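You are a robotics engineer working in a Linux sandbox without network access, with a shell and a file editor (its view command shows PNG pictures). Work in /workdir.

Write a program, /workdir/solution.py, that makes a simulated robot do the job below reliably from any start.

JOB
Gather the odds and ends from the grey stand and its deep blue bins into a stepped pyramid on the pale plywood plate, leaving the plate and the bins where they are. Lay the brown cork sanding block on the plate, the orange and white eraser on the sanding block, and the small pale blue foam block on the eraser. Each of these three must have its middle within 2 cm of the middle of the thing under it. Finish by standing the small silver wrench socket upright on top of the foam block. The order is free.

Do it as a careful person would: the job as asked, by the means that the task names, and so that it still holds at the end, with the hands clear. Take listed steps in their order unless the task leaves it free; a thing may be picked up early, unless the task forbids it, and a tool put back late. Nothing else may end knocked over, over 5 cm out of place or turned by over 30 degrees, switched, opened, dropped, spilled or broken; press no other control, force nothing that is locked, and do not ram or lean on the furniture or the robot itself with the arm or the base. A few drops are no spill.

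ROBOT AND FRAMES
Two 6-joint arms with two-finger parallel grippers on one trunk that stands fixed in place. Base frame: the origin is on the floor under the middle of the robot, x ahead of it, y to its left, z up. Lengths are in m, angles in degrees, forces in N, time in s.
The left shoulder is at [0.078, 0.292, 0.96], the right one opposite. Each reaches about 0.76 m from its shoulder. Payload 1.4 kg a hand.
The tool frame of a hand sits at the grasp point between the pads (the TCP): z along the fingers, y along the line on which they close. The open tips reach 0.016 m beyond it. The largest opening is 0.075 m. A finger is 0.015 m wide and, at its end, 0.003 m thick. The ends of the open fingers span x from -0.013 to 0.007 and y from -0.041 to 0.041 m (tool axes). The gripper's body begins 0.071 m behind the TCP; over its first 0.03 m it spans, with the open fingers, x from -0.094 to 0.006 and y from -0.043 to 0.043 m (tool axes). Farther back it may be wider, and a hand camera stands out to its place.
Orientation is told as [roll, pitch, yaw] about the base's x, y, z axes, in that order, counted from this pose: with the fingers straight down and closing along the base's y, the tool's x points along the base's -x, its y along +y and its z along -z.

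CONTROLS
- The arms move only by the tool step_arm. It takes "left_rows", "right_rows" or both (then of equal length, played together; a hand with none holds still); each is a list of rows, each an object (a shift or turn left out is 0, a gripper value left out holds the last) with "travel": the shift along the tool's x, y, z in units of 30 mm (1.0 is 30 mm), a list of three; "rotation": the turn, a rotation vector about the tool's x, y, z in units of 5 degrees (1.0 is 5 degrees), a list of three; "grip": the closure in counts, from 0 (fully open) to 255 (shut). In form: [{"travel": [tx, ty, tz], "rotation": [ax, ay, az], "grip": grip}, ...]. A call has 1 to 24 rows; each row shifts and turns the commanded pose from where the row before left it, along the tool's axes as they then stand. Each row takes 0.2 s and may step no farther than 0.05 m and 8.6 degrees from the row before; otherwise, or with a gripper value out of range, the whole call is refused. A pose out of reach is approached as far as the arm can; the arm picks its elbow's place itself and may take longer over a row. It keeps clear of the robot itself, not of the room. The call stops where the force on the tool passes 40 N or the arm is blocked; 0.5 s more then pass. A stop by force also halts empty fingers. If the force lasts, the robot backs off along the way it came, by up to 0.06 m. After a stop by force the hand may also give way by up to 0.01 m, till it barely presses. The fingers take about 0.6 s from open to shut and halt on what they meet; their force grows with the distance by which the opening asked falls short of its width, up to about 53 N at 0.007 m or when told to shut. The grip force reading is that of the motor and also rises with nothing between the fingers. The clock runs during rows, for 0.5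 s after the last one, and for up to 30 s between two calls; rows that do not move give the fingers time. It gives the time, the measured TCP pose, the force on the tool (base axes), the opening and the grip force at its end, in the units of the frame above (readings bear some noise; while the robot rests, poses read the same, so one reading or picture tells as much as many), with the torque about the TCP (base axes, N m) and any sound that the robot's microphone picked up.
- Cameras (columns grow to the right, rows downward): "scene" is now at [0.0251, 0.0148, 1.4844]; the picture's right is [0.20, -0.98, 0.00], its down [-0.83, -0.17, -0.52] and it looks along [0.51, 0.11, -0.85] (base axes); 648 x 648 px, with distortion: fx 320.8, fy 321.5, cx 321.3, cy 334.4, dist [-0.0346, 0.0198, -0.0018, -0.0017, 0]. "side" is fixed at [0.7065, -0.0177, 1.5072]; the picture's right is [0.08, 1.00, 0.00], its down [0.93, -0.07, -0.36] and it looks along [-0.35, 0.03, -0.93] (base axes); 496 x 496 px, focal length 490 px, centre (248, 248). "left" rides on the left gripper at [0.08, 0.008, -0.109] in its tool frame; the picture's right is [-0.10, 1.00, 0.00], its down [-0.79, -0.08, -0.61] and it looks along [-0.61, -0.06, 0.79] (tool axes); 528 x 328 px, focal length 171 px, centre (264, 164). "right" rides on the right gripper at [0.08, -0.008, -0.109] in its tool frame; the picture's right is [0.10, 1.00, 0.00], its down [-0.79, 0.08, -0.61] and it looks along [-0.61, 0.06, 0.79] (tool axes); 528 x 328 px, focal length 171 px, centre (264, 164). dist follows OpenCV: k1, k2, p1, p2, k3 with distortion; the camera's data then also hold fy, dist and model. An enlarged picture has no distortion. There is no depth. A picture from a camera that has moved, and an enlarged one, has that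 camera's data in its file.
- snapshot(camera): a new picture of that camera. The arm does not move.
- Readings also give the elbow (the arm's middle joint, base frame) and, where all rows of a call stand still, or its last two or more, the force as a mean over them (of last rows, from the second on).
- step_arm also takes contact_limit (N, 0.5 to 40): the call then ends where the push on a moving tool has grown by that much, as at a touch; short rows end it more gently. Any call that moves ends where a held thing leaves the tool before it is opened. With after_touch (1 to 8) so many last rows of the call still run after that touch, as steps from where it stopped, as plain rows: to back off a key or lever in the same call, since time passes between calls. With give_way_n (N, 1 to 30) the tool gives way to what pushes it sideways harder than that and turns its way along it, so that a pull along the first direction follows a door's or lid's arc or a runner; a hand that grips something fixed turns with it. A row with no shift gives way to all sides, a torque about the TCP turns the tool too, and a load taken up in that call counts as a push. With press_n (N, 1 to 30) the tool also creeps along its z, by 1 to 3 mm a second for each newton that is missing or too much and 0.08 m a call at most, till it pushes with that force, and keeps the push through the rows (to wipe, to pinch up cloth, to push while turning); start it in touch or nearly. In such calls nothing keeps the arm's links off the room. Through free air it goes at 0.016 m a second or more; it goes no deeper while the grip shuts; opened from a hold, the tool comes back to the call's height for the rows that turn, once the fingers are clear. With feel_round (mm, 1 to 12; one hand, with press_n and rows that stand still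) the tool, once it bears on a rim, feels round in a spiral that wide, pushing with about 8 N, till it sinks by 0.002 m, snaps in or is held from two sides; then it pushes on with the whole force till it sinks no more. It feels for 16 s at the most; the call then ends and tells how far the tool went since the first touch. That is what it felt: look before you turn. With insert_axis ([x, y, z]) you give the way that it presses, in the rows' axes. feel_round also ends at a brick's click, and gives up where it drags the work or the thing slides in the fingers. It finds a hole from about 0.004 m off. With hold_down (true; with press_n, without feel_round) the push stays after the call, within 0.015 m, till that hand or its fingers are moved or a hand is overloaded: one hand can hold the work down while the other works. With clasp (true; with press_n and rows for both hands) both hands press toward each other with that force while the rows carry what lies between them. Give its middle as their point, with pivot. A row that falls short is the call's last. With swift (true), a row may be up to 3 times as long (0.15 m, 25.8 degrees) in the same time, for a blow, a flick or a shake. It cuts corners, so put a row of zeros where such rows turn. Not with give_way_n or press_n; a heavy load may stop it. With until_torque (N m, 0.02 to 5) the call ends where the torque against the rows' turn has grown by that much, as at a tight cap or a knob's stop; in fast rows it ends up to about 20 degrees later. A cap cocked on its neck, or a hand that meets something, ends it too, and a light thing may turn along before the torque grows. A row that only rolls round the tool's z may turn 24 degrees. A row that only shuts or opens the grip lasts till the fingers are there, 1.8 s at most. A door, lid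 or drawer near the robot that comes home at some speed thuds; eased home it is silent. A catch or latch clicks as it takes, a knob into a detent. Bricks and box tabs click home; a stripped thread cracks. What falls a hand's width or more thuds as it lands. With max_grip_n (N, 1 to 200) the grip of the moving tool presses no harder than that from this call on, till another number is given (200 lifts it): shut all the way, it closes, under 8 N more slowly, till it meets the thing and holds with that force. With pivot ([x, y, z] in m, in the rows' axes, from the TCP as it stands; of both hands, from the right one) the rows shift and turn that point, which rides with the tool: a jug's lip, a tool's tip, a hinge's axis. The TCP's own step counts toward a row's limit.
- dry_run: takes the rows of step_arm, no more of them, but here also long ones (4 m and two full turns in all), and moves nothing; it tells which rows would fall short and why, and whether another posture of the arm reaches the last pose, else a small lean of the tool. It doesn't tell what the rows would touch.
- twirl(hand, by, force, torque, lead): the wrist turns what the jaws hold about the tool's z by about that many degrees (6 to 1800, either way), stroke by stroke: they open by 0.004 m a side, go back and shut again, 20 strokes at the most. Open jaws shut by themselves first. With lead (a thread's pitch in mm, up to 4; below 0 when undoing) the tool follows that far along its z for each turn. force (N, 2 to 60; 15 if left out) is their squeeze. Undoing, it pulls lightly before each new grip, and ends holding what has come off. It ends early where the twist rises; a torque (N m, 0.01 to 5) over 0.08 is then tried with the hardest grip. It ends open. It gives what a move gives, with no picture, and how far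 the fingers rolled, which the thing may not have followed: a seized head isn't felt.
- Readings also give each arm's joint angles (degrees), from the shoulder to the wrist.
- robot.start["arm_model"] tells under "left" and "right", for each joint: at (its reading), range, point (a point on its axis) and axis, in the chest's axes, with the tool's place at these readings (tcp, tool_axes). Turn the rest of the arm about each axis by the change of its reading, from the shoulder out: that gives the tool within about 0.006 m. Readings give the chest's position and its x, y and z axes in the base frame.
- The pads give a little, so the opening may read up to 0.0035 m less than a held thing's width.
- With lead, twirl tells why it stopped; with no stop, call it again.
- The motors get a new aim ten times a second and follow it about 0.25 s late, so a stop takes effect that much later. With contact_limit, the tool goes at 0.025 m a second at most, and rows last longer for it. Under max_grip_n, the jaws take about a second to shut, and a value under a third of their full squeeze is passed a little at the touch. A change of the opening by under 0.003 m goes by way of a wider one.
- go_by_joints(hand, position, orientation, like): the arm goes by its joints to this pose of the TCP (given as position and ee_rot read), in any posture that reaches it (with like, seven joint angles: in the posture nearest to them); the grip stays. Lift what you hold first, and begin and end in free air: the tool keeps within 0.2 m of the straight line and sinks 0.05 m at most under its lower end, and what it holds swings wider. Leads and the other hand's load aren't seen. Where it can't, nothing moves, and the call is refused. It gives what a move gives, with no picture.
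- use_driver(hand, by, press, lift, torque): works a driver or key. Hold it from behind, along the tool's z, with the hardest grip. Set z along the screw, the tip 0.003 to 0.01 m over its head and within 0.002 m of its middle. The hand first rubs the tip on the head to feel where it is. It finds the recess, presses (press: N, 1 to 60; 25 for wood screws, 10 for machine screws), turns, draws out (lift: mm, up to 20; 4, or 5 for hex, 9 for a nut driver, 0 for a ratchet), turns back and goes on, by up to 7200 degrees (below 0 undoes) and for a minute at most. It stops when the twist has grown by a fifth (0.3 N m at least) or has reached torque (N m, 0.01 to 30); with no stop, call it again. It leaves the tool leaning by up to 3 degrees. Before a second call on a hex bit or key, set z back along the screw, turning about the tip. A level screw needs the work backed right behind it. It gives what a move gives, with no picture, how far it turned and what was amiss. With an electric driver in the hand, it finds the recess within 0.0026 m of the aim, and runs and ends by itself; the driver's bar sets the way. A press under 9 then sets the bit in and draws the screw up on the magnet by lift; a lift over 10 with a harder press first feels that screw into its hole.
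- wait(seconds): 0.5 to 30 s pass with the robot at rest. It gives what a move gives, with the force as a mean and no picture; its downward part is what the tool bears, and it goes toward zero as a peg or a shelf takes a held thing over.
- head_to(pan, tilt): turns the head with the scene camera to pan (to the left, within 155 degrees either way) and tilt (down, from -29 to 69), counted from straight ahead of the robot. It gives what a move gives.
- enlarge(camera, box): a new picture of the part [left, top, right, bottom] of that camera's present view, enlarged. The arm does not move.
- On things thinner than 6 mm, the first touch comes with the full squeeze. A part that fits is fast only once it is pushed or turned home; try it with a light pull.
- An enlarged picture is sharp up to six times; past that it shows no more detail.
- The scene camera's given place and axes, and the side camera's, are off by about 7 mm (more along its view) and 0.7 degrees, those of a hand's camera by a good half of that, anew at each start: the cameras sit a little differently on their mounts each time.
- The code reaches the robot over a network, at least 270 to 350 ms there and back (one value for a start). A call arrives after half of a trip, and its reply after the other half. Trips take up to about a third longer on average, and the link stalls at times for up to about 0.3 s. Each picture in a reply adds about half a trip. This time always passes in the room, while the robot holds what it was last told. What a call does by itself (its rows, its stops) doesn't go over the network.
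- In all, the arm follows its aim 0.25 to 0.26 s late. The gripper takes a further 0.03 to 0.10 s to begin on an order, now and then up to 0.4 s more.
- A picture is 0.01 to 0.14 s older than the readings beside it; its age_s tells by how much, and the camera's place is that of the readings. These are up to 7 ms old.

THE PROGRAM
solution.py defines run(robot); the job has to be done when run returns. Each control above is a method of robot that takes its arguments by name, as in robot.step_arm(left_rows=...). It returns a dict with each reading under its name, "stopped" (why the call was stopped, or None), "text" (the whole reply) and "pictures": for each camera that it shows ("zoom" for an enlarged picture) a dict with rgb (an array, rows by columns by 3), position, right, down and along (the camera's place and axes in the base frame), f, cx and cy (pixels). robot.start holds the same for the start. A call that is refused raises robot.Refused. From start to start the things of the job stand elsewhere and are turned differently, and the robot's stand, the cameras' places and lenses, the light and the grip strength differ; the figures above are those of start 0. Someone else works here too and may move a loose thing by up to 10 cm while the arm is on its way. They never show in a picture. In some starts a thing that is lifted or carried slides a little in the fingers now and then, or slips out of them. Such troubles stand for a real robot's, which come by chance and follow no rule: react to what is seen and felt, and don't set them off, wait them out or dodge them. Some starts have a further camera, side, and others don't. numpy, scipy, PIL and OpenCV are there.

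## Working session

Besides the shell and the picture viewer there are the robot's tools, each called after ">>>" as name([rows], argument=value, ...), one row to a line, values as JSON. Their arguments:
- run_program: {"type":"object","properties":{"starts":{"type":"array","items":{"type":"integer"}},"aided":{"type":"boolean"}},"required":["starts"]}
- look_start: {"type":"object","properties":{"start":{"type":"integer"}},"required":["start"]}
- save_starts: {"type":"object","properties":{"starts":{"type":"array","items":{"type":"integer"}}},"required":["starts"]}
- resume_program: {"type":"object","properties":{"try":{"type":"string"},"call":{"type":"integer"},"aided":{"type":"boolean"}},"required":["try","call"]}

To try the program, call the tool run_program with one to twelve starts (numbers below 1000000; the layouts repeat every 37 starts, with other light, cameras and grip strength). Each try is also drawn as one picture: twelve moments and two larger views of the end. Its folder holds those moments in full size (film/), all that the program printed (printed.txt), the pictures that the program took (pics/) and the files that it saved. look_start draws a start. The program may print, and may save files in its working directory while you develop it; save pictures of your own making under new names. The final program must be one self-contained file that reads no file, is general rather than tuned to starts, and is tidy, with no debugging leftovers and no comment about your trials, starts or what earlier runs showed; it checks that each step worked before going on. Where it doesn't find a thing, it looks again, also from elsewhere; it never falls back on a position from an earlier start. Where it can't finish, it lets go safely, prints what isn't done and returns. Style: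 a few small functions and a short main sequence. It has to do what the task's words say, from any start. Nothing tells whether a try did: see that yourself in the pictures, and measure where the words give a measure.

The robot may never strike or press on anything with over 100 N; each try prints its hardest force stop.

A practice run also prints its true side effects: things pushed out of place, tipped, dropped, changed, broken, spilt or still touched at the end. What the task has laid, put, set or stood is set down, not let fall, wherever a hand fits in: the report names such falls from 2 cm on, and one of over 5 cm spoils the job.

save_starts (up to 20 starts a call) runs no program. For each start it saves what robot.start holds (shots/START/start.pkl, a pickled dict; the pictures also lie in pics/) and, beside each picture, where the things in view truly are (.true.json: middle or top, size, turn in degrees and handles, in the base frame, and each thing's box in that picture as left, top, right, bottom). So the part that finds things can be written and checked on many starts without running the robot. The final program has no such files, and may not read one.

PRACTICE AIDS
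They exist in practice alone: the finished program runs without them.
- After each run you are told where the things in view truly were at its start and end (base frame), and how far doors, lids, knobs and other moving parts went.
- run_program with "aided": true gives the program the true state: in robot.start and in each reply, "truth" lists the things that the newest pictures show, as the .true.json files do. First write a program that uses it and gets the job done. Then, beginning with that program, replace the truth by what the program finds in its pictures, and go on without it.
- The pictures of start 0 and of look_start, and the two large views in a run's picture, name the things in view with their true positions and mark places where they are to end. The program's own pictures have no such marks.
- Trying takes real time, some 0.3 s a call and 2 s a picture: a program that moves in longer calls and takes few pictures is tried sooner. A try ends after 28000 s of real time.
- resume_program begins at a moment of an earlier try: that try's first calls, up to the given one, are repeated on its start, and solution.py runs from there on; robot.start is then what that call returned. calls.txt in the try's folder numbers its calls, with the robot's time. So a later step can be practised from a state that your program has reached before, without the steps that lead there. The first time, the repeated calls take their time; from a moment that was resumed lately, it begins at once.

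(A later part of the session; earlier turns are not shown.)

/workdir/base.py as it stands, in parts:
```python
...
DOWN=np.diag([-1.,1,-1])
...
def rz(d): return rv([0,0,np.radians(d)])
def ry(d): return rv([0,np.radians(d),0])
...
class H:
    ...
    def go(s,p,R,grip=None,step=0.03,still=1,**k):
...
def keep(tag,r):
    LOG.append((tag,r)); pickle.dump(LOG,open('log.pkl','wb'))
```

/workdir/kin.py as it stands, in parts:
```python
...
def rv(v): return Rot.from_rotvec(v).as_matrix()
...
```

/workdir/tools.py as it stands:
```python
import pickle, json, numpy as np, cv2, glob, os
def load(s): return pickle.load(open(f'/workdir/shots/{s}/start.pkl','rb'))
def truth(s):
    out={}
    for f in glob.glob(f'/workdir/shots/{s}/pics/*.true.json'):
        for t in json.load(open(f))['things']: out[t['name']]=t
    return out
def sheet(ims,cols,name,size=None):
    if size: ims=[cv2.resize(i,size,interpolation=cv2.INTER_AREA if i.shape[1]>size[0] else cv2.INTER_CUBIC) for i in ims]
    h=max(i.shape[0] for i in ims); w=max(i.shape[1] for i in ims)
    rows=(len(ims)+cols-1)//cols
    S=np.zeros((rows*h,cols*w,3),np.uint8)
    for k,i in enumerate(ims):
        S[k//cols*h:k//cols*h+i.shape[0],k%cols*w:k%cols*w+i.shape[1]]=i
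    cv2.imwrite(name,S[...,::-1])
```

View /workdir/pics/a.png

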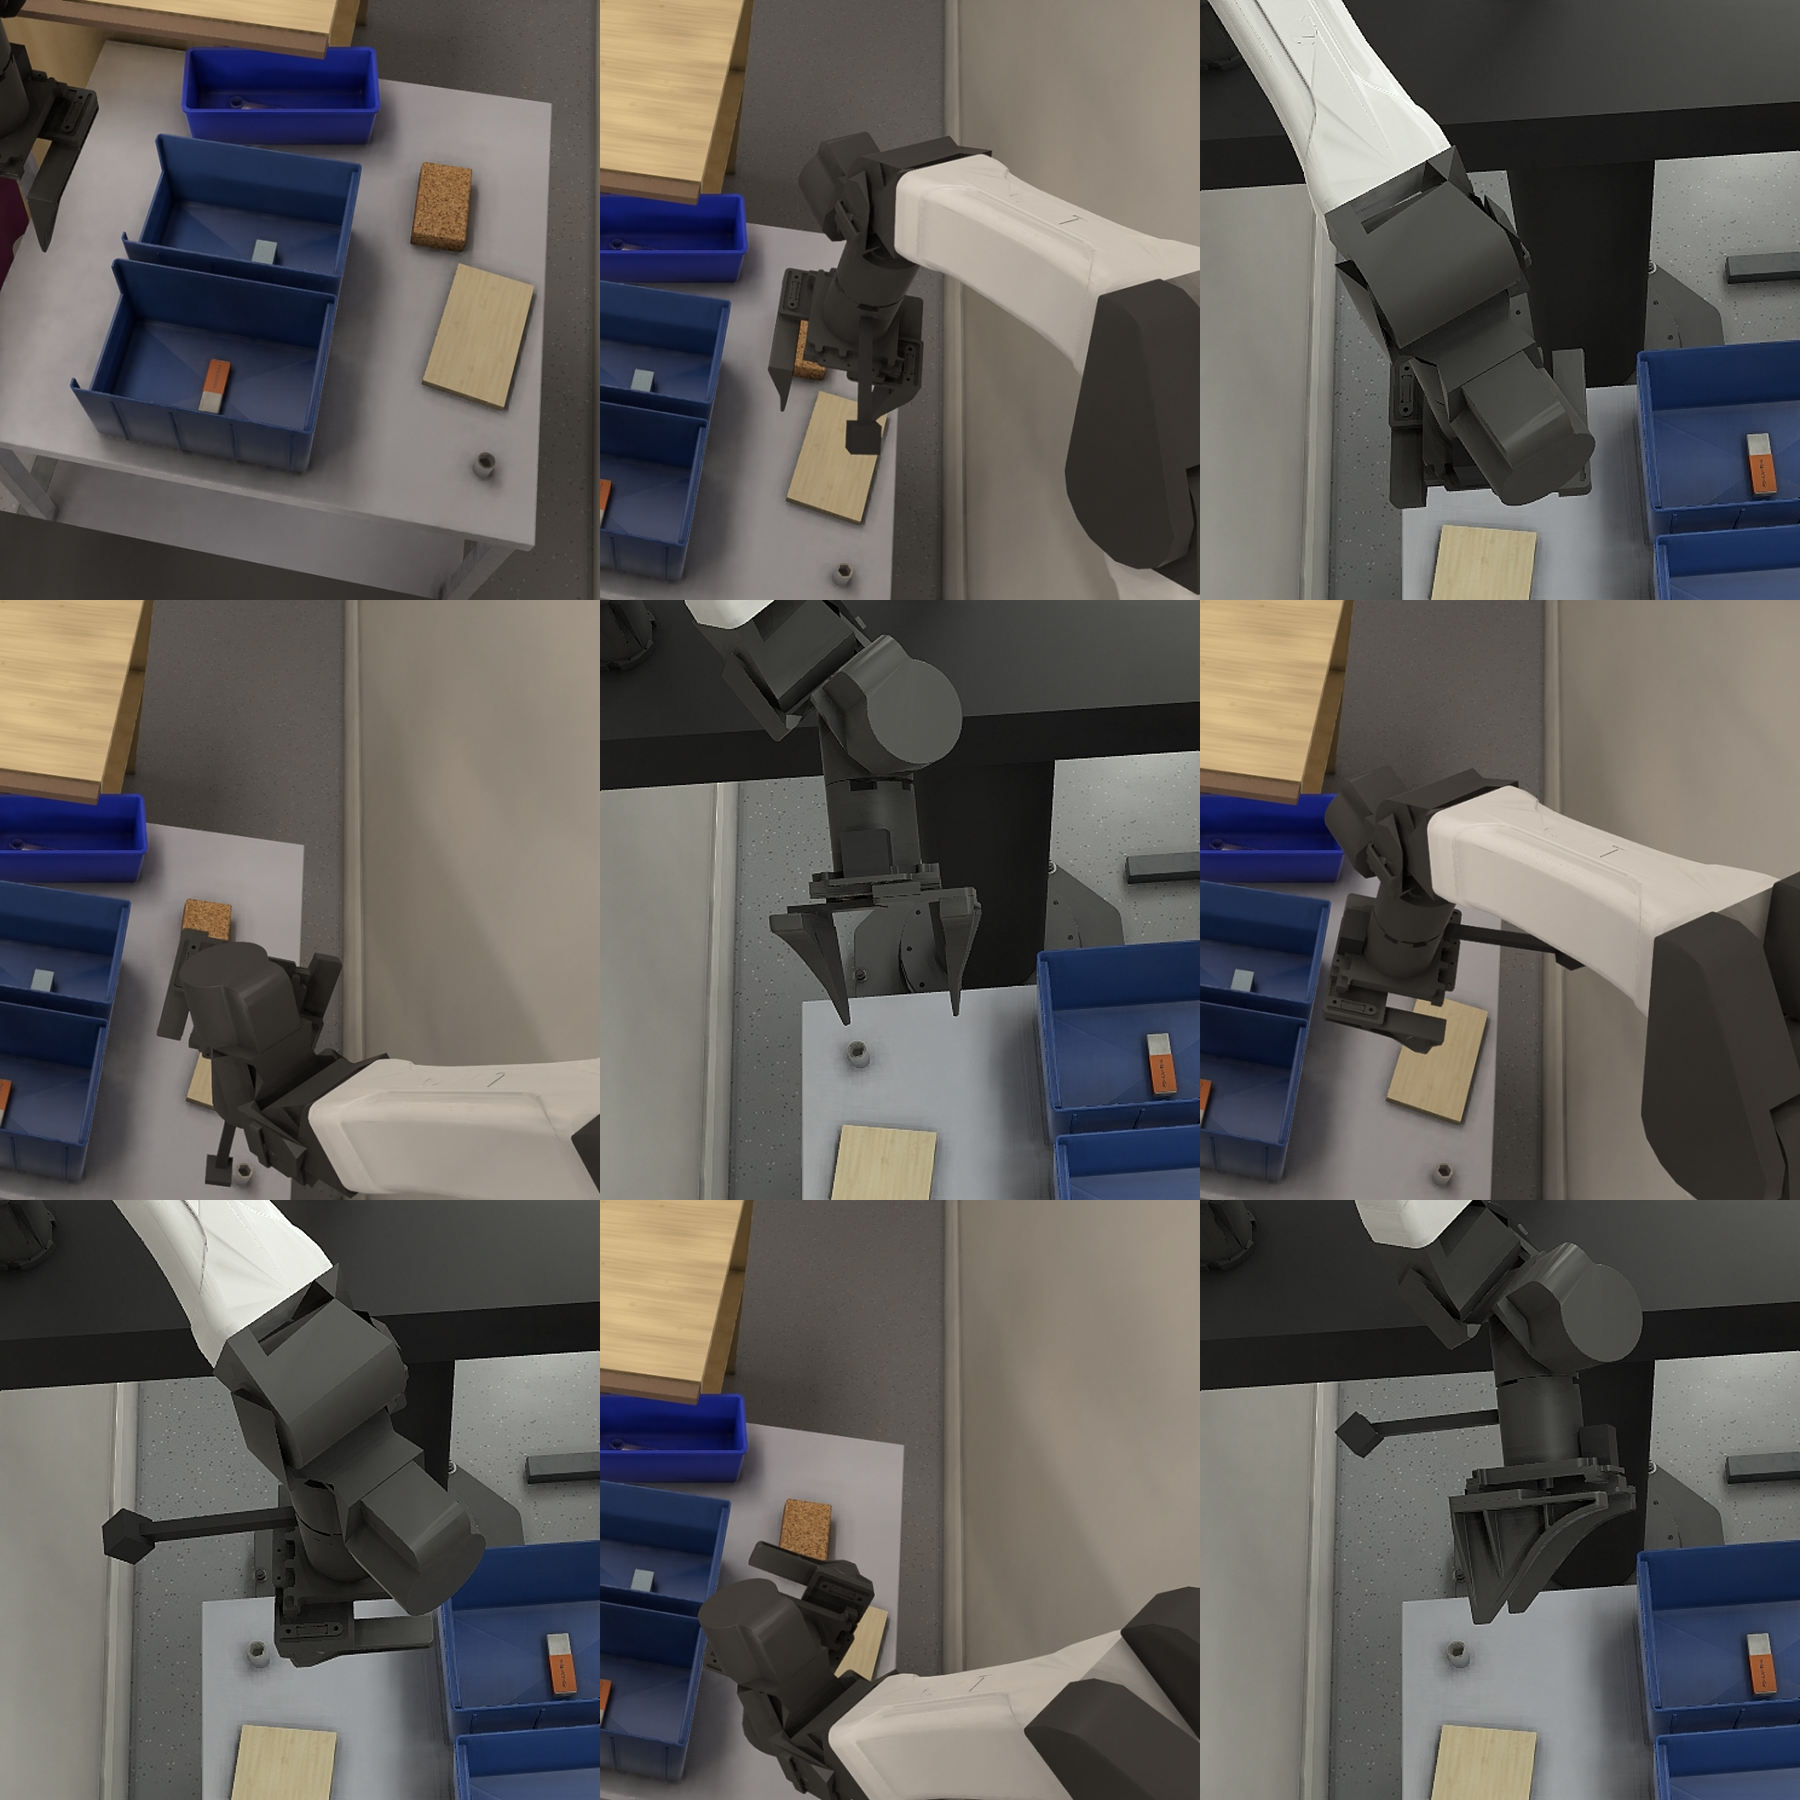

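```bash
cd /workdir; cat base.py > solution.py; cat >> solution.py <<'E'
def T(r,n): 
    for t in r['truth']:
        if t['name']==n: return t
def run(robot):
    L=H(robot,'left');R=H(robot,'right')
    keep('start',robot.start)
    b=np.array(T(robot.start,'tubing bin')['centre'])
    Y=rz(-90)@DOWN
    def shot(tag,h='left'):
        r=robot.snapshot(camera=h); keep(tag,(L.r if h=='left' else R.r,r))
        return r
    for z in [0.86,0.78,0.72,0.68,0.645]:
        L.go([b[0],b[1],z],Y); r=shot('in%.3f'%z); print(T(r,'tubing bin')['centre'])
    keep('side',robot.enlarge(camera='side',box=[230,150,430,350]))
    for d in list(range(4,44,4))+list(range(20,-44,-4))+[0]:
        r=L.go([b[0]+d/1000,b[1],0.645],Y,still=0); print('   X',d,T(r,'tubing bin')['centre'],T(r,'tubing bin')['yaw'])
        if d in (40,-40): shot('x%d'%d); keep('side%d'%d,robot.enlarge(camera='side',box=[230,150,430,350]))
    b=np.array(T(r,'tubing bin')['centre'])
    for d in list(range(0,-50,-5))+[0]:
        r=L.go([b[0],b[1]+d/1000,0.645],Y,still=0); print('   Y',d,T(r,'tubing bin')['centre'],T(r,'tubing bin')['yaw'])
        if d==-45: shot('y%d'%d)
    L.go([b[0],b[1],0.86],Y)
    L.go([0.36,0.3,0.93],DOWN)
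    P=ry(-65)@DOWN
    R.go([0.6,-0.03,0.80],P)
    R.go([0.6,-0.03,0.70],P);shot('p','right')
    for z in range(680,625,-5):
        r=R.go([0.6,-0.03,z/1000],P,still=0)
    shot('p2','right'); keep('side2',robot.enlarge(camera='side',box=[130,230,330,430]))
    R.go([0.6,-0.03,0.80],P)
E
```

```text
(no output)
```

>>> run_program(starts=[0], aided=true)

```text
start 0: the program ran to its end; ended at 84 s after 73 calls; force stops 0; side effects: none; picture: runs/004_start0/film.png
truly, at the start (base frame, m): sanding block middle [0.672, -0.068, 0.615], turned 180.0 degrees; plywood hatch blank middle [0.51, -0.127, 0.606], turned -9.0 degrees; eraser middle [0.387, 0.151, 0.61], turned 180.0 degrees; foam offcut middle [0.557, 0.131, 0.615], turned 180.0 degrees; wrench socket middle [0.355, -0.141, 0.614], turned -18.0 degrees; tubing bin middle [0.387, 0.151, 0.662], turned 180.0 degrees; spares bin middle [0.557, 0.151, 0.662], turned 180.0 degrees; maroon dust sheet middle [0.297, 0.501, 0.67], its own corners [[0.621, 0.532, 0.372], [-0.008, 0.516, 0.382], [-0.042, 0.474, 0.484], [0.616, 0.474, 0.492]], 7% lying open
truly, at the end (base frame, m): sanding block middle [0.672, -0.068, 0.615], turned 180.0 degrees; plywood hatch blank middle [0.51, -0.127, 0.606], turned -9.0 degrees; eraser middle [0.374, 0.128, 0.61], turned 180.0 degrees; foam offcut middle [0.558, 0.131, 0.615], turned -180.0 degrees; wrench socket middle [0.355, -0.141, 0.614], turned -18.0 degrees; spares bin middle [0.558, 0.151, 0.662], turned -180.0 degrees; tubing bin middle [0.375, 0.128, 0.662], turned 180.0 degrees; spanner middle [0.788, 0.141, 0.608], turned -92.0 degrees; blue parts bin middle [0.786, 0.156, 0.637], turned -169.0 degrees; maroon dust sheet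 middle [0.297, 0.501, 0.67], its own corners [[0.621, 0.532, 0.372], [-0.008, 0.516, 0.382], [-0.042, 0.474, 0.484], [0.616, 0.474, 0.492]], 7% lying open
 17.0, 90.2, -58.3] None 56.5 []
   Y 0 [0.375, 0.128, 0.662] 180.0
left cmd [0.376 0.151 0.86 ] err mm [-2.4  2.  -5. ] rot [0.6 0.7 0. ] F [-0.1, 0.5, -3.4] q [31.4, 27.0, 0.0, 100.3, 53.7, 90.2, -58.6] None 59.2 []
left cmd [0.36 0.3  0.93] err mm [-0.6  0.5 -4.9] rot [ 0.3  0.9 -0.9] F [0.4, 0.4, -2.4] q [0.2, 17.5, 0.0, 97.1, 66.3, 90.3, -0.7] None 62.8 []
right cmd [ 0.6  -0.03  0.8 ] err mm [-0.3 -0.8  3.7] rot [0.2 0.4 0.1] F [0.8, -0.3, 0.8] q [33.4, 53.9, 0.0, 90.6, -24.9, 119.6, 15.9] None 65.9 []
right cmd [ 0.6  -0.03  0.7 ] err mm [-0.8  0.   3.2] rot [0.1 0.4 0.1] F [-2.1, -1.2, 3.6] q [33.5, 70.2, 0.0, 85.3, -35.9, 119.8, 15.9] None 67.8 []
right cmd [ 0.6  -0.03  0.68] err mm [-2.1 -0.8  1. ] rot [-0.   0.6  0. ] F [-4.1, -3.4, 4.6] q [33.5, 74.1, 0.0, 83.2, -37.4, 119.8, 15.9] None 69.4 []
right cmd [ 0.6   -0.03   0.675] err mm [-0.5  0.4  3.1] rot [0.1 0.4 0.1] F [-4.2, -2.2, 3.0] q [33.5, 74.9, 0.0, 82.3, -37.7, 119.8, 15.9] None 70.5 []
right cmd [ 0.6  -0.03  0.67] err mm [-0.8  0.4  3.3] rot [0.1 0.4 0.1] F [-2.7, -2.0, 2.8] q [33.5, 75.9, 0.0, 81.7, -37.9, 119.8, 15.9] None 71.5 []
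right cmd [ 0.6   -0.03   0.665] err mm [-0.9  0.3  3.5] rot [0.1 0.4 0.1] F [-4.1, -1.6, 2.9] q [33.5, 76.7, 0.0, 81.2, -38.3, 119.8, 15.9] None 72.6 []
right cmd [ 0.6  -0.03  0.66] err mm [-0.2  0.2  3.9] rot [ 0.   0.4 -0. ] F [-2.3, -1.5, 4.1] q [33.5, 77.7, 0.0, 80.4, -38.5, 119.8, 15.9] None 73.7 []
right cmd [ 0.6   -0.03   0.655] err mm [-0.6  0.1  3.3] rot [ 0.   0.4 -0. ] F [-3.7, -1.8, 4.5] q [33.5, 78.7, 0.0, 79.7, -38.8, 119.8, 15.9] None 74.7 []
right cmd [ 0.6  -0.03  0.65] err mm [-0.2  1.1  2.9] rot [0.  0.4 0.1] F [-5.9, -3.8, 5.6] q [33.5, 79.9, 0.0, 78.6, -38.9, 119.9, 15.8] None 75.8 []
right cmd [ 0.6   -0.03   0.645] err mm [0.  0.9 3.1] rot [0.  0.4 0.1] F [-2.7, -2.4, 4.4] q [33.5, 80.9, 0.0, 77.7, -38.9, 119.9, 15.8] None 76.8 []
right cmd [ 0.6  -0.03  0.64] err mm [-0.3  0.5  3.3] rot [0.  0.4 0. ] F [-3.1, -1.5, 4.5] q [33.5, 81.7, 0.0, 77.3, -39.3, 119.9, 15.8] None 77.9 []
right cmd [ 0.6   -0.03   0.635] err mm [-0.3  0.6  3.3] rot [-0.   0.4  0.1] F [-3.1, -1.5, 3.0] q [33.5, 82.7, 0.0, 76.3, -39.4, 119.9, 15.8] None 79.0 []
right cmd [ 0.6  -0.03  0.63] err mm [0.4 2.  5.4] rot [0.1 0.2 0.1] F [-6.3, -5.0, 8.0] q [33.6, 83.6, 0.0, 75.4, -39.5, 119.9, 15.8] None 80.0 []
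right cmd [ 0.6  -0.03  0.8 ] err mm [ 1.7  0.5 -4. ] rot [ 0.3 -0.   0.1] F [3.2, 2.4, -2.7] q [33.4, 55.4, 0.0, 90.1, -26.4, 119.7, 15.7] None 83.3 []
```

```bash
cd /workdir; grep -A1 '^left' runs/004_start0/printed.txt | grep -v '^--' | sed -e 's/ q .*//' -e 's/left cmd//' | paste - - | cut -c1-150 | head -48; python3 -c "
from tools import *
L=dict(pickle.load(open('runs/004_start0/log.pkl','rb')))
ims=[]
for k in ['in0.860','in0.780','in0.720','in0.645','x40','x-40','y-45','p','p2']:
    ims.append(list(L[k][1]['pictures'].values())[0]['rgb'])
for k in ['side','side40','side2']:
    ims.append(L[k]['pictures']['zoom']['rgb'])
sheet(ims,3,'pics/a.png')
"
```

```text
 [0.387 0.151 0.86 ] err mm [ 0.   1.1 -0.8] rot [0.2 0.3 0.4] F [1.8, -1.0, 1.3]	[0.387, 0.151, 0.662]
 [0.387 0.151 0.78 ] err mm [ 2.8 -1.3  5.3] rot [-0.3 -0.6  0.3] F [-0.2, 0.6, 2.3]	[0.387, 0.151, 0.662]
 [0.387 0.151 0.72 ] err mm [ 2.7 -1.1  4.2] rot [-0.2 -0.5  0.3] F [-0.5, -0.7, 2.2]	[0.387, 0.151, 0.662]
 [0.387 0.151 0.68 ] err mm [-1.1  0.6  2.9] rot [0.1 0.1 0.3] F [-2.4, 1.1, 2.9]	[0.387, 0.151, 0.662]
 [0.387 0.151 0.645] err mm [-0.6  0.5  3.6] rot [0.1 0.1 0.3] F [-2.2, 1.5, 2.3]	[0.387, 0.151, 0.662]
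 [0.391 0.151 0.645] err mm [ 0.4 -1.1  2.9] rot [-0.1 -0.3  0.1] F [-2.8, 1.3, 1.9]	   X 4 [0.387, 0.151, 0.662] 180.0
 [0.395 0.151 0.645] err mm [ 0.3 -2.4  3.2] rot [-0.2 -0.5  0. ] F [-2.3, 0.6, 2.6]	   X 8 [0.387, 0.151, 0.662] 180.0
 [0.399 0.151 0.645] err mm [-2.6 -2.1  3.4] rot [ 0.1  0.  -0. ] F [-4.2, -0.2, 1.7]	   X 12 [0.387, 0.151, 0.662] -180.0
 [0.403 0.151 0.645] err mm [-5.5 -1.3  3.6] rot [0.4 0.5 0. ] F [-5.1, 1.5, 2.8]	   X 16 [0.389, 0.151, 0.662] -180.0
 [0.407 0.151 0.645] err mm [-6.1 -0.8  3.5] rot [0.4 0.6 0.1] F [-5.8, 0.6, 5.3]	   X 20 [0.392, 0.151, 0.662] -180.0
 [0.411 0.151 0.645] err mm [-5.4 -0.3  3.4] rot [0.4 0.6 0.2] F [-4.4, 0.5, 2.1]	   X 24 [0.397, 0.151, 0.662] -180.0
 [0.415 0.151 0.645] err mm [-6.4 -0.1  3.3] rot [0.5 0.9 0.2] F [-7.0, 1.9, 5.0]	   X 28 [0.4, 0.151, 0.662] -180.0
 [0.419 0.151 0.645] err mm [-6.2 -0.4  3.4] rot [0.5 0.8 0.2] F [-5.3, 2.0, 3.6]	   X 32 [0.404, 0.151, 0.662] -179.0
 [0.423 0.151 0.645] err mm [-7.2 -0.4  3.4] rot [0.6 1.  0.2] F [-5.8, 0.6, 3.6]	   X 36 [0.407, 0.152, 0.662] -180.0
 [0.427 0.151 0.645] err mm [-11.3   0.4   3.9] rot [0.9 1.7 0.1] F [-7.1, -0.1, 3.7]	   X 40 [0.408, 0.152, 0.662] -180.0
 [0.407 0.151 0.645] err mm [-5.2  5.1 -6.2] rot [0.7 1.3 0. ] F [3.0, -1.1, -3.3]	   X 20 [0.408, 0.152, 0.662] -180.0
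 [0.403 0.151 0.645] err mm [-2.5  3.4 -3.5] rot [ 0.4  0.7 -0.2] F [3.4, -1.1, -2.6]	   X 16 [0.408, 0.152, 0.662] -180.0
 [0.399 0.151 0.645] err mm [ 1.2  3.2 -3.5] rot [-0.   0.2 -0. ] F [4.5, -1.0, -4.4]	   X 12 [0.408, 0.152, 0.662] -180.0
 [0.395 0.151 0.645] err mm [ 1.8  2.6 -3.1] rot [0.  0.  0.1] F [3.5, -0.5, -2.7]	   X 8 [0.406, 0.151, 0.662] 179.0
 [0.391 0.151 0.645] err mm [ 3.7  1.1 -3. ] rot [-0.1 -0.3  0. ] F [4.0, -0.3, -2.4]	   X 4 [0.404, 0.15, 0.662] 179.0
 [0.387 0.151 0.645] err mm [ 5.2  0.5 -2. ] rot [-0.3 -0.5 -0.2] F [5.4, -1.6, -3.8]	   X 0 [0.401, 0.15, 0.662] 179.0
 [0.383 0.151 0.645] err mm [ 5.   0.1 -2.2] rot [-0.3 -0.6 -0.3] F [4.0, -0.2, -2.5]	   X -4 [0.397, 0.149, 0.662] 179.0
 [0.379 0.151 0.645] err mm [ 5.2  0.1 -2.1] rot [-0.3 -0.5 -0.4] F [4.7, -1.7, -3.5]	   X -8 [0.393, 0.149, 0.662] 179.0
 [0.375 0.151 0.645] err mm [ 4.7 -0.1 -2. ] rot [-0.3 -0.5 -0.4] F [3.8, -1.4, -2.0]	   X -12 [0.389, 0.15, 0.662] 179.0
 [0.371 0.151 0.645] err mm [ 4.8 -0.4 -2. ] rot [-0.3 -0.6 -0.3] F [4.3, -1.0, -1.1]	   X -16 [0.385, 0.15, 0.662] 179.0
 [0.367 0.151 0.645] err mm [ 5.1 -0.4 -2.2] rot [-0.3 -0.5 -0.4] F [3.8, -0.6, -2.7]	   X -20 [0.381, 0.15, 0.662] 179.0
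 [0.363 0.151 0.645] err mm [ 4.7  0.  -1.9] rot [-0.3 -0.5 -0.4] F [3.9, 0.3, -3.0]	   X -24 [0.377, 0.15, 0.662] 178.0
 [0.359 0.151 0.645] err mm [ 3.5  0.2 -2. ] rot [-0.2 -0.4 -0.4] F [4.0, -1.1, -3.1]	   X -28 [0.372, 0.15, 0.662] 179.0
 [0.355 0.151 0.645] err mm [ 4.4  0.1 -1.8] rot [-0.3 -0.5 -0.4] F [3.4, -1.0, -3.5]	   X -32 [0.369, 0.15, 0.662] 179.0
 [0.351 0.151 0.645] err mm [ 4.7 -0.2 -1.7] rot [-0.3 -0.5 -0.4] F [2.2, -0.4, -2.4]	   X -36 [0.365, 0.15, 0.662] 179.0
 [0.347 0.151 0.645] err mm [ 4.6 -0.4 -1.6] rot [-0.3 -0.5 -0.4] F [4.2, -1.3, -3.2]	   X -40 [0.361, 0.15, 0.662] 179.0
 [0.387 0.151 0.645] err mm [-2.7 -0.2  2.7] rot [0.2 0.2 0. ] F [-4.1, 1.1, 2.3]	   X 0 [0.376, 0.151, 0.662] 180.0
 [0.376 0.151 0.645] err mm [-0.8  2.8 -1.6] rot [ 0.3  0.5 -0.1] F [2.1, -1.0, 0.3]	   Y 0 [0.376, 0.151, 0.662] 180.0
 [0.376 0.146 0.645] err mm [-2.   3.2 -0.9] rot [ 0.3  0.4 -0.2] F [-0.4, 0.3, -1.3]	   Y -5 [0.376, 0.151, 0.662] 180.0
 [0.376 0.141 0.645] err mm [0.5 1.2 1. ] rot [-0.  -0.1 -0.3] F [-1.1, 1.6, 1.3]	   Y -10 [0.376, 0.151, 0.662] 180.0
 [0.376 0.136 0.645] err mm [1.4 0.9 2.6] rot [-0.2 -0.2 -0.2] F [-1.8, 1.6, -0.4]	   Y -15 [0.376, 0.151, 0.662] 180.0
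 [0.376 0.131 0.645] err mm [2.  0.5 3.7] rot [-0.2 -0.3 -0.2] F [-1.5, 1.8, 3.1]	   Y -20 [0.376, 0.15, 0.662] 180.0
 [0.376 0.126 0.645] err mm [0.5 3.5 4. ] rot [0.1 0.1 0.1] F [-1.8, 4.0, 3.8]	   Y -25 [0.376, 0.148, 0.662] 180.0
 [0.376 0.121 0.645] err mm [0.8 3.6 3.5] rot [0.2 0.2 0. ] F [-1.6, 3.6, 4.2]	   Y -30 [0.375, 0.143, 0.662] 180.0
 [0.376 0.116 0.645] err mm [0.3 2.7 3.2] rot [0.1 0.1 0. ] F [-1.6, 4.0, 3.2]	   Y -35 [0.375, 0.137, 0.662] 180.0
 [0.376 0.111 0.645] err mm [0.5 3.7 4. ] rot [0.2 0.2 0. ] F [-2.2, 2.9, 2.9]	   Y -40 [0.375, 0.133, 0.662] 180.0
 [0.376 0.106 0.645] err mm [0.9 3.6 4. ] rot [0.2 0.1 0. ] F [-2.8, 3.9, 1.9]	   Y -45 [0.375, 0.128, 0.662] 180.0
 [0.376 0.151 0.645] err mm [-5.   2.2 -4.1] rot [0.7 0.8 0.1] F [1.8, -1.6, -4.0]	   Y 0 [0.375, 0.128, 0.662] 180.0
 [0.376 0.151 0.86 ] err mm [-2.4  2.  -5. ] rot [0.6 0.7 0. ] F [-0.1, 0.5, -3.4]	 [0.36 0.3  0.93] err mm [-0.6  0.5 -4.9] rot [ 0.3  0.9 -0.9] F [0
right cmd [ 0.6  -0.03  0.8 ] err mm [-0.3 -0.8  3.7] rot [0.2 0.4 0.1] F [0.8, -0.3, 0.8]	
```

View /workdir/pics/a.png

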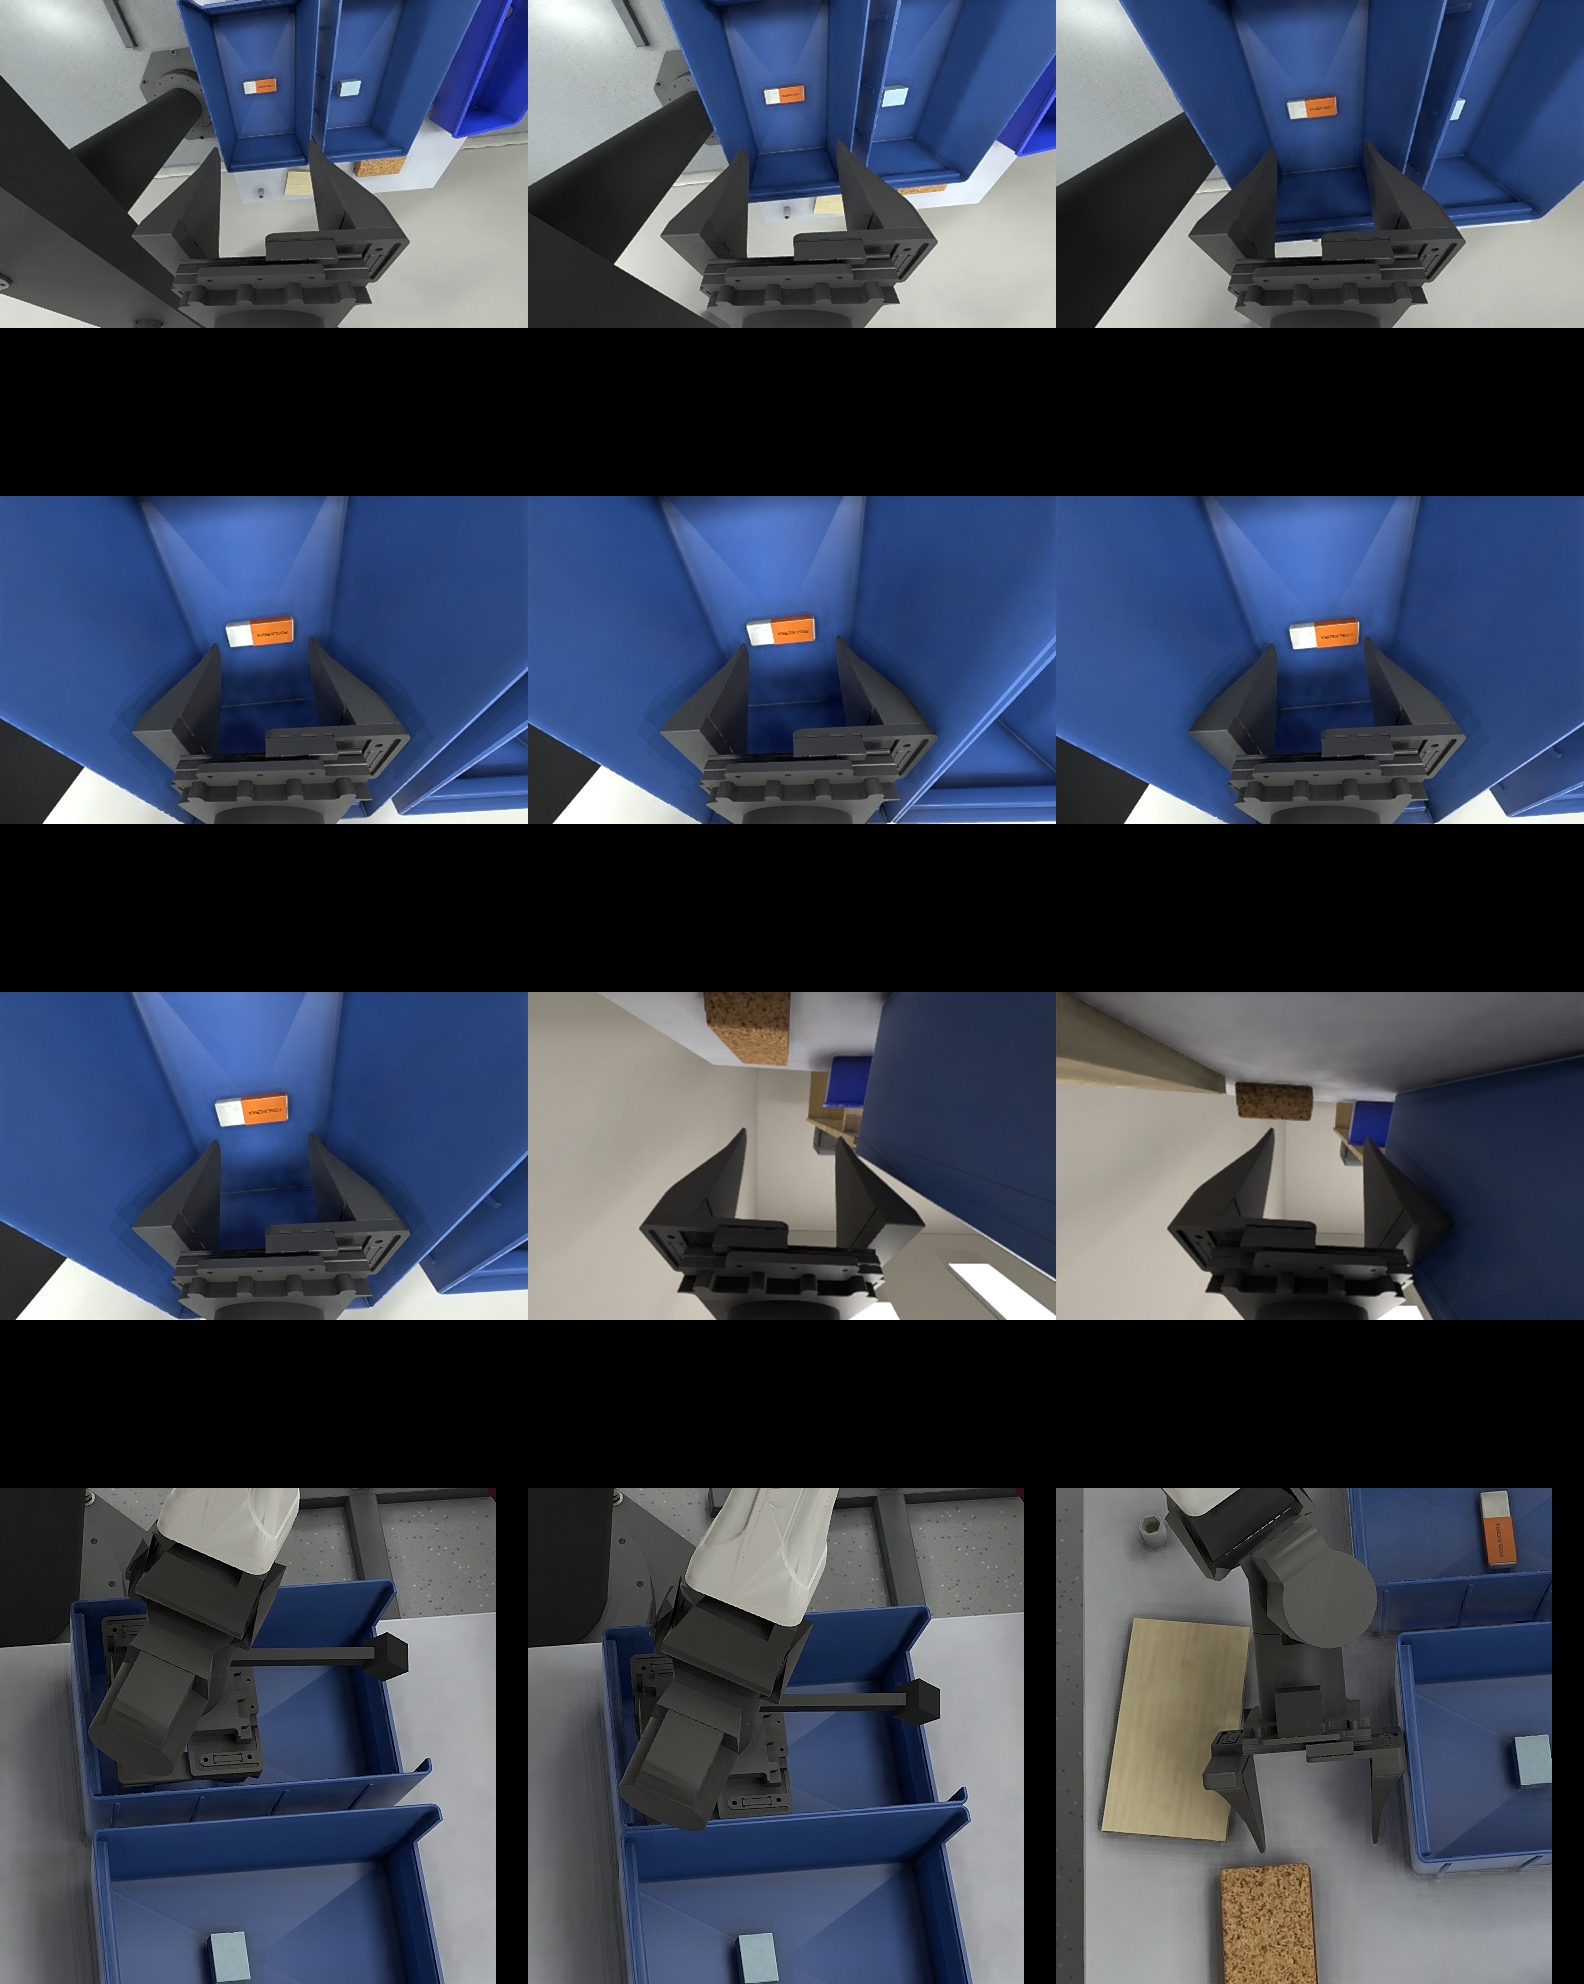

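```bash
cd /workdir; cat > manh.py <<'E'
import numpy as np, cv2
from kin import *
LSD=cv2.createLineSegmentDetector(cv2.LSD_REFINE_STD)
def camR(p):
    M=np.array([p['right'],p['down'],p['along']]).T
    u,s,v=np.linalg.svd(M); return u@v
def segments(p,minlen=14):
    out=[]
    rgb=p['rgb']
    g=(255*(rgb.astype(np.float32).mean(2)/255)**0.6).astype(np.uint8)
    for im in (g,):
        l=LSD.detect(im)[0]
        if l is not None: out.append(l.reshape(-1,4))
    l=np.vstack(out)
    return l[np.hypot(l[:,0]-l[:,2],l[:,1]-l[:,3])>minlen]
def rays(p,uv): return np.c_[(uv[:,0]+.5-p['cx'])/p['f'],(uv[:,1]+.5-p['cy'])/p.get('fy',p['f']),np.ones(len(uv))]
def level(p,dirs,mask=None,draw=None):
    l=segments(p)
    if mask is not None:
        m=((l[:,:2]+l[:,2:])/2).astype(int); l=l[~mask[m[:,1],m[:,0]]]
    a,b=rays(p,l[:,:2]),rays(p,l[:,2:])
    a/=np.linalg.norm(a,axis=1)[:,None];b/=np.linalg.norm(b,axis=1)[:,None]
    n=np.cross(a,b); n/=np.linalg.norm(n,axis=1)[:,None]
    L=np.hypot(l[:,0]-l[:,2],l[:,1]-l[:,3])
    R0=camR(p); n=n@R0.T
    g=np.radians(np.arange(-8,8.1,1.0)); W=np.array(np.meshgrid(g,g,g)).reshape(3,-1).T
    Q=Rot.from_rotvec(W).as_matrix()
    e=np.abs(np.einsum('qij,nj,di->qnd',Q,n,dirs)).min(2)
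    sc=(np.exp(-(e/0.015)**2)*L).sum(1)
    w=W[sc.argmax()]
    sig=np.hypot(0.003,0.5/L)
    for it in range(10):
        m=n@rv(w).T; E=m@dirs.T; k=np.abs(E).argmin(1); r=E[np.arange(len(k)),k]
        J=np.cross(m,dirs[k]); wt=1/sig**2/(1+(r/(1.5*sig))**2)**2*(np.abs(r)<0.04)
        Hs=J.T@(J*wt[:,None])+np.eye(3)/0.07**2
        w=w-np.linalg.solve(Hs,J.T@(wt*r)+w/0.07**2)
    if draw is not None:
        for s,kk,rr,ss in zip(l,k,r,sig):
            c=[(255,0,0),(0,255,0),(0,200,255),(255,0,255),(255,128,0)][kk] if abs(rr)<2*ss else (255,255,0)
            cv2.line(draw,tuple(s[:2].astype(int)),tuple(s[2:].astype(int)),c,1)
    return np.degrees(w),np.degrees(np.sqrt(np.diag(np.linalg.inv(Hs))))
MASK=np.zeros((328,528),np.uint8); cv2.fillPoly(MASK,[np.array([[205,125],[325,125],[425,230],[380,328],[150,328],[100,230]])],1); MASK=MASK>0
E
python3 -c "
from tools import *; from manh import *
np.set_printoptions(precision=1,suppress=True,linewidth=200)
L=dict(pickle.load(open('runs/004_start0/log.pkl','rb')))
ims=[]
for k in ['in0.860','in0.780','in0.720','in0.680','in0.645','x40','x-40','y-45','p','p2']:
    p=list(L[k][1]['pictures'].values())[0]; d=p['rgb'].copy()
    print(k,*level(p,np.eye(3),MASK,d)); ims.append(d)
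for s in range(14):
    d=load(s); y=truth(s)['tubing bin']['yaw']; o=[]
    for h in ['left','right','side']:
        p=d['pictures'][h]; im=p['rgb'].copy(); o+=level(p,rz(y).T,MASK if h!='side' else None,im)
        if s==0 and h!='side': ims.append(im)
    print(s,*o)
sheet(ims,3,'pics/a.png')
"
```

```text
in0.860 [ 0.9 -1.8 -0.7] [0.1 0.3 0.1]
in0.780 [ 0.7 -1.1 -0.8] [0.2 0.3 0.1]
in0.720 [ 0.7 -1.6 -0.8] [0.2 0.2 0.1]
in0.680 [ 0.8 -1.7 -0.7] [0.2 0.2 0.2]
in0.645 [ 0.8 -1.5 -0.7] [0.1 0.2 0.2]
x40 [ 0.9 -1.3 -1. ] [0.1 0.2 0.2]
x-40 [ 0.8 -1.8  0.9] [0.1 0.5 0.2]
y-45 [ 0.7 -1.6 -0.6] [0.1 0.3 0.2]
p [ 1.9 -2.7 -0.4] [0.3 0.3 0.5]
p2 [ 2.2 -2.1  3.5] [0.3 0.2 0.8]
0 [ 1.1 -2.  -0.7] [0.3 0.2 0.1] [ 0.4 -3.7 -1. ] [0.2 0.1 0.2] [-0.  -0.  -0.1] [0.2 0.3 0.1]
1 [ 0.6  2.3 -0. ] [0.7 0.2 0.1] [-0.2  1.6 -3.2] [0.2 0.2 0.2] [ 0.1 -0.2 -0.3] [0.2 0.3 0.1]
2 [ 2.4  4.8 -0.2] [0.4 0.2 0.1] [ 1.4 -2.7 -0.5] [0.2 0.1 0.1] [-0.1  0.2  0.3] [0.3 0.3 0.1]
3 [-1.2  2.2 -2.2] [0.5 0.2 0.1] [-0.3 -0.2 -0.9] [0.2 0.2 0.1] [ 0.4  0.3 -0. ] [0.2 0.2 0.1]
4 [-1.  -3.2  0.3] [0.4 0.2 0.1] [ 0.4  1.4 -1. ] [0.2 0.1 0.1] [-0.6  0.1  0.1] [0.2 0.3 0.1]
5 [-0.8  1.3  3. ] [0.3 0.2 0.1] [-1.4 -2.8  1.1] [0.2 0.2 0.1] [-0.2  0.2 -0.6] [0.2 0.2 0.1]
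6 [3.7 0.  0. ] [0.3 0.2 0.1] [-1.   0.1  1.5] [0.2 0.1 0.1] [-0.3  0.4 -0.2] [0.3 0.2 0.1]
7 [2.9 2.1 2.9] [0.2 0.1 0.1] [-1.1 -4.1 -2. ] [0.3 0.3 0.1] [-0.1  0.2  0.1] [0.2 0.3 0.1]
8 [ 1.2 -0.3 -2.4] [0.4 0.2 0.1] [-0.7 -0.8 -3.1] [0.2 0.2 0.1] [0.2 0.3 0. ] [0.2 0.3 0.1]
9 [ 1.3 -0.2  4.4] [0.6 0.1 0.1] [-2.1  3.1 -4.8] [0.2 0.2 0.1] [-0.3  0.3 -0.3] [0.2 0.2 0.1]
10 [-0.9  2.3  1.6] [0.8 0.2 0.2] [-4.5  3.4 -2.5] [0.2 0.2 0.1] [-0.   0.2  0.1] [0.2 0.2 0.1]
11 [ 1.1  3.1 -0.2] [0.3 0.2 0.1] [-2.9  1.   4. ] [0.7 0.2 0.2] [-0.1  0.2 -0.1] [0.2 0.3 0.1]
12 [1.5 0.6 1.2] [0.4 0.2 0.1] [-1.9  0.6 -2.9] [0.3 0.2 0.1] [-0.3  1.   0.1] [0.3 0.2 0.1]
13 [ 3.9 -0.9 -0.9] [0.5 0.1 0.1] [ 1.5 -1.4  1.2] [0.2 0.1 0.1] [-0.  -0.4  0.1] [0.2 0.2 0.1]
```

View /workdir/pics/a.png

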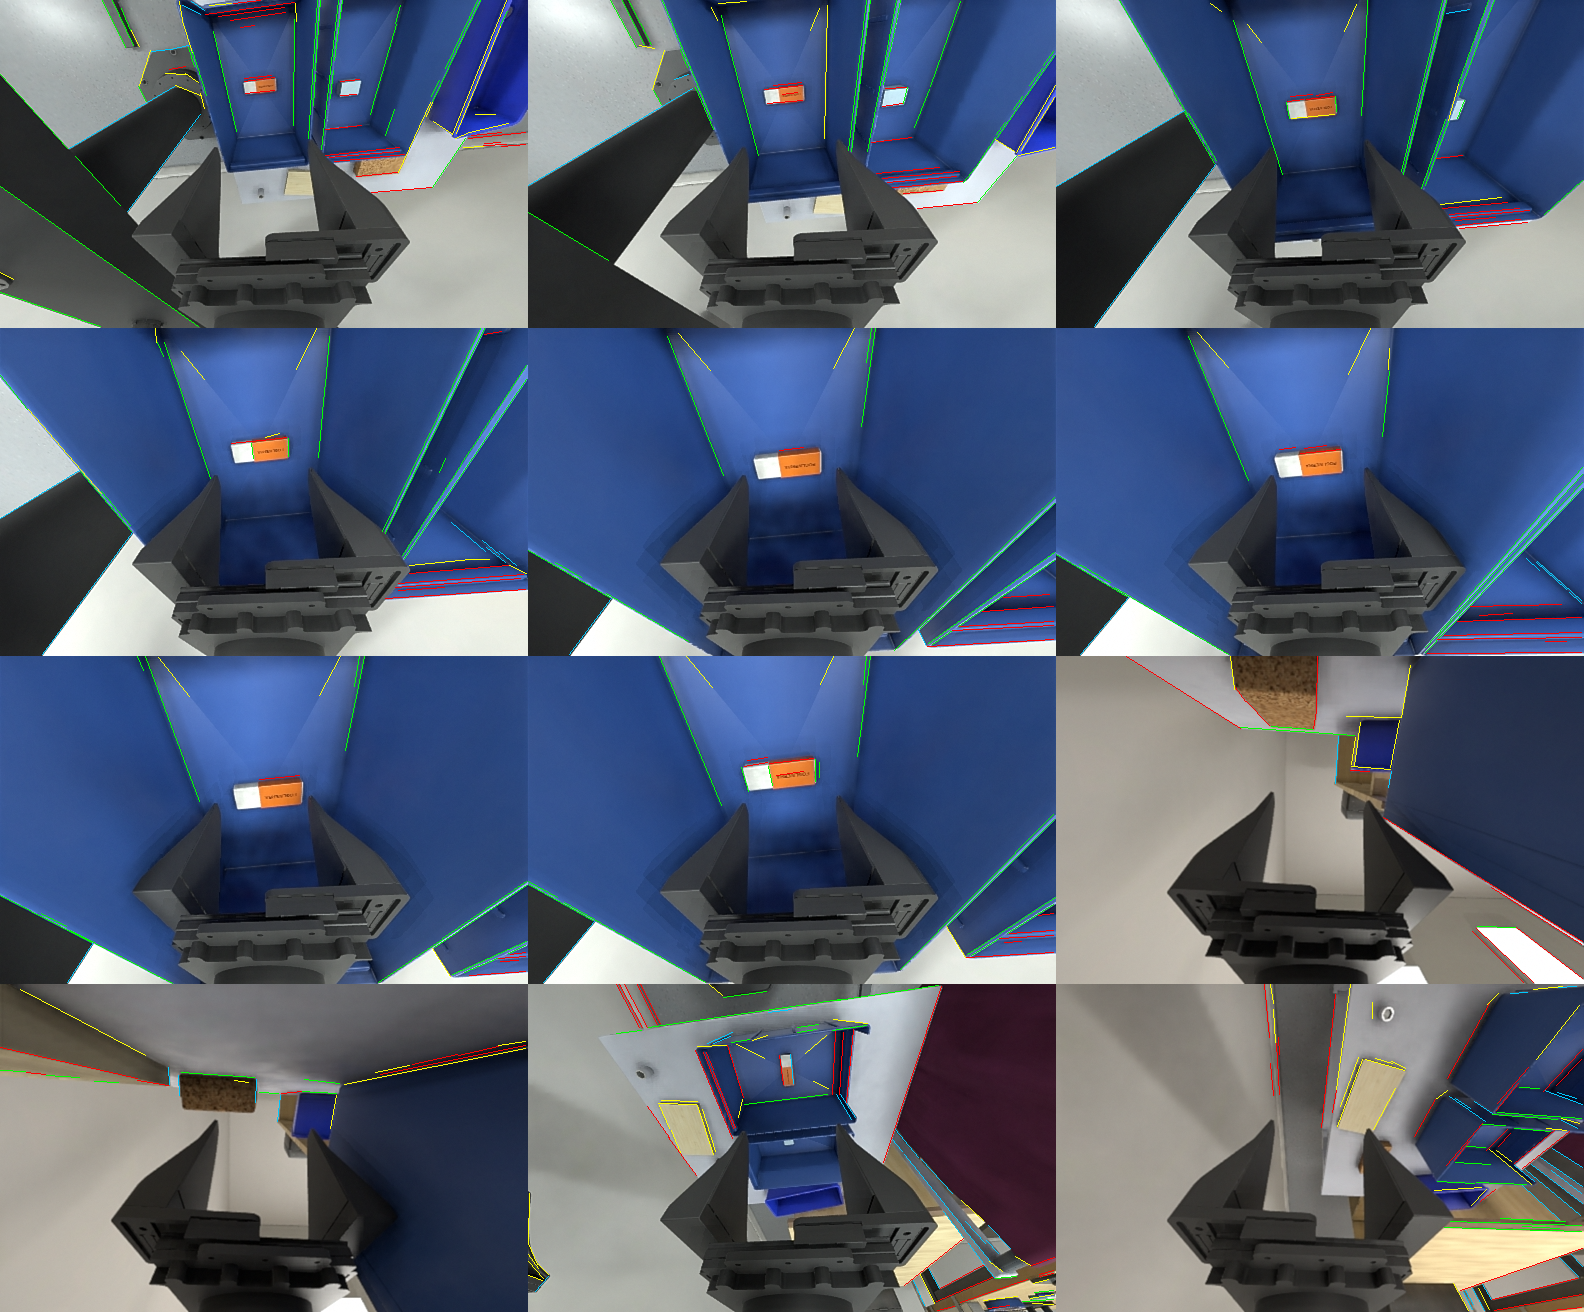

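```bash
cd /workdir; cat > ov.py <<'E'
from tools import *; from manh import *
def proj(p,X,R=None,t=None):
    R=camR(p) if R is None else R; t=p['position'] if t is None else t
    c=(np.asarray(X)-t)@R
    return np.stack([c[...,0]/c[...,2]*p['f']+p['cx']-.5,c[...,1]/c[...,2]*p.get('fy',p['f'])+p['cy']-.5],-1)
def back(p,uv,z,R=None,t=None):
    R=camR(p) if R is None else R; t=p['position'] if t is None else t
    d=rays(p,np.atleast_2d(np.array(uv,float)))@R.T
    return t+d*((z-t[2])/d[:,2])[:,None]
def poly(im,uv,c,k=1,closed=False):
    cv2.polylines(im,[np.round(((uv+.5)*k-.5)*16).astype(np.int32)],closed,c,1,cv2.LINE_AA,4)
def boxe(lo,hi):
    V=np.array([[x,y,z] for x in (lo[0],hi[0]) for y in (lo[1],hi[1]) for z in (lo[2],hi[2])])
    return [V[[a,b]] for a in range(8) for b in range(a) if bin(a^b).count('1')==1]
def up(im,k,g=0.6): return (255*(cv2.resize(im,None,fx=k,fy=k,interpolation=cv2.INTER_CUBIC)/255)**g).astype(np.uint8)
E
python3 -c "
from ov import *
L=dict(pickle.load(open('runs/003_start0/log.pkl','rb')))
p=L['zoom']['pictures']['zoom']; k=3; im=up(p['rgb'],k)
t=p['position']+ (np.array([0.387,0.151,0.616])-back(p,[[231.5,416]],0.616)[0])
print(t-p['position'])
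for c in ([0.387,0.151,0.6],):
    for e in boxe([-.075,-.1175,0],[.075,.1175,.125]): poly(im,proj(p,e+c,t=t),(255,255,0),k)
cv2.imwrite('pics/a.png',im[380:1560,180:1230,::-1])
ims=[]
for pk,ck in [('p60','p60d'),('r','rd'),('yaw90','yaw90d')]:
    r=L[pk]; P=np.array(r['right_position']); R=Rot.from_euler('xyz',r['right_ee_rot'],degrees=True).as_matrix()@DOWN
    R=rv(np.radians([1,-3.2,-0.8]))@R
    p=L[ck]['pictures']['zoom'];im=up(p['rgb'],3,0.45)
    E=boxe([-.094,-.043,-.101],[.006,.043,-.071])
    for s in (1,-1):
        E+=boxe([-.094,s*.0375,-.071],[.006,s*.0655,-.058])+[np.array([[-.013,s*.0375,0.016],[.007,s*.0375,.016]])]
    Rc=np.array([[0.1,1,0],[-.79,.08,-.61],[-.61,.06,.79]]).T
    E+=[e@Rc.T+[.08,-.008,-.109] for e in boxe([-.011,-.011,-.022],[.011,.011,0])]
    for e in E: poly(im,proj(p,e@R.T+P),(255,255,0),3)
    ims.append({'p60':im[500:1150,350:1100],'r':im[450:1100,300:1100+50],'yaw90':im[600:1250,200:1200]}[pk])
sheet(ims,2,'pics/b.png')
"
```

```text
[ 0.0125658  -0.00289106  0.        ]
```

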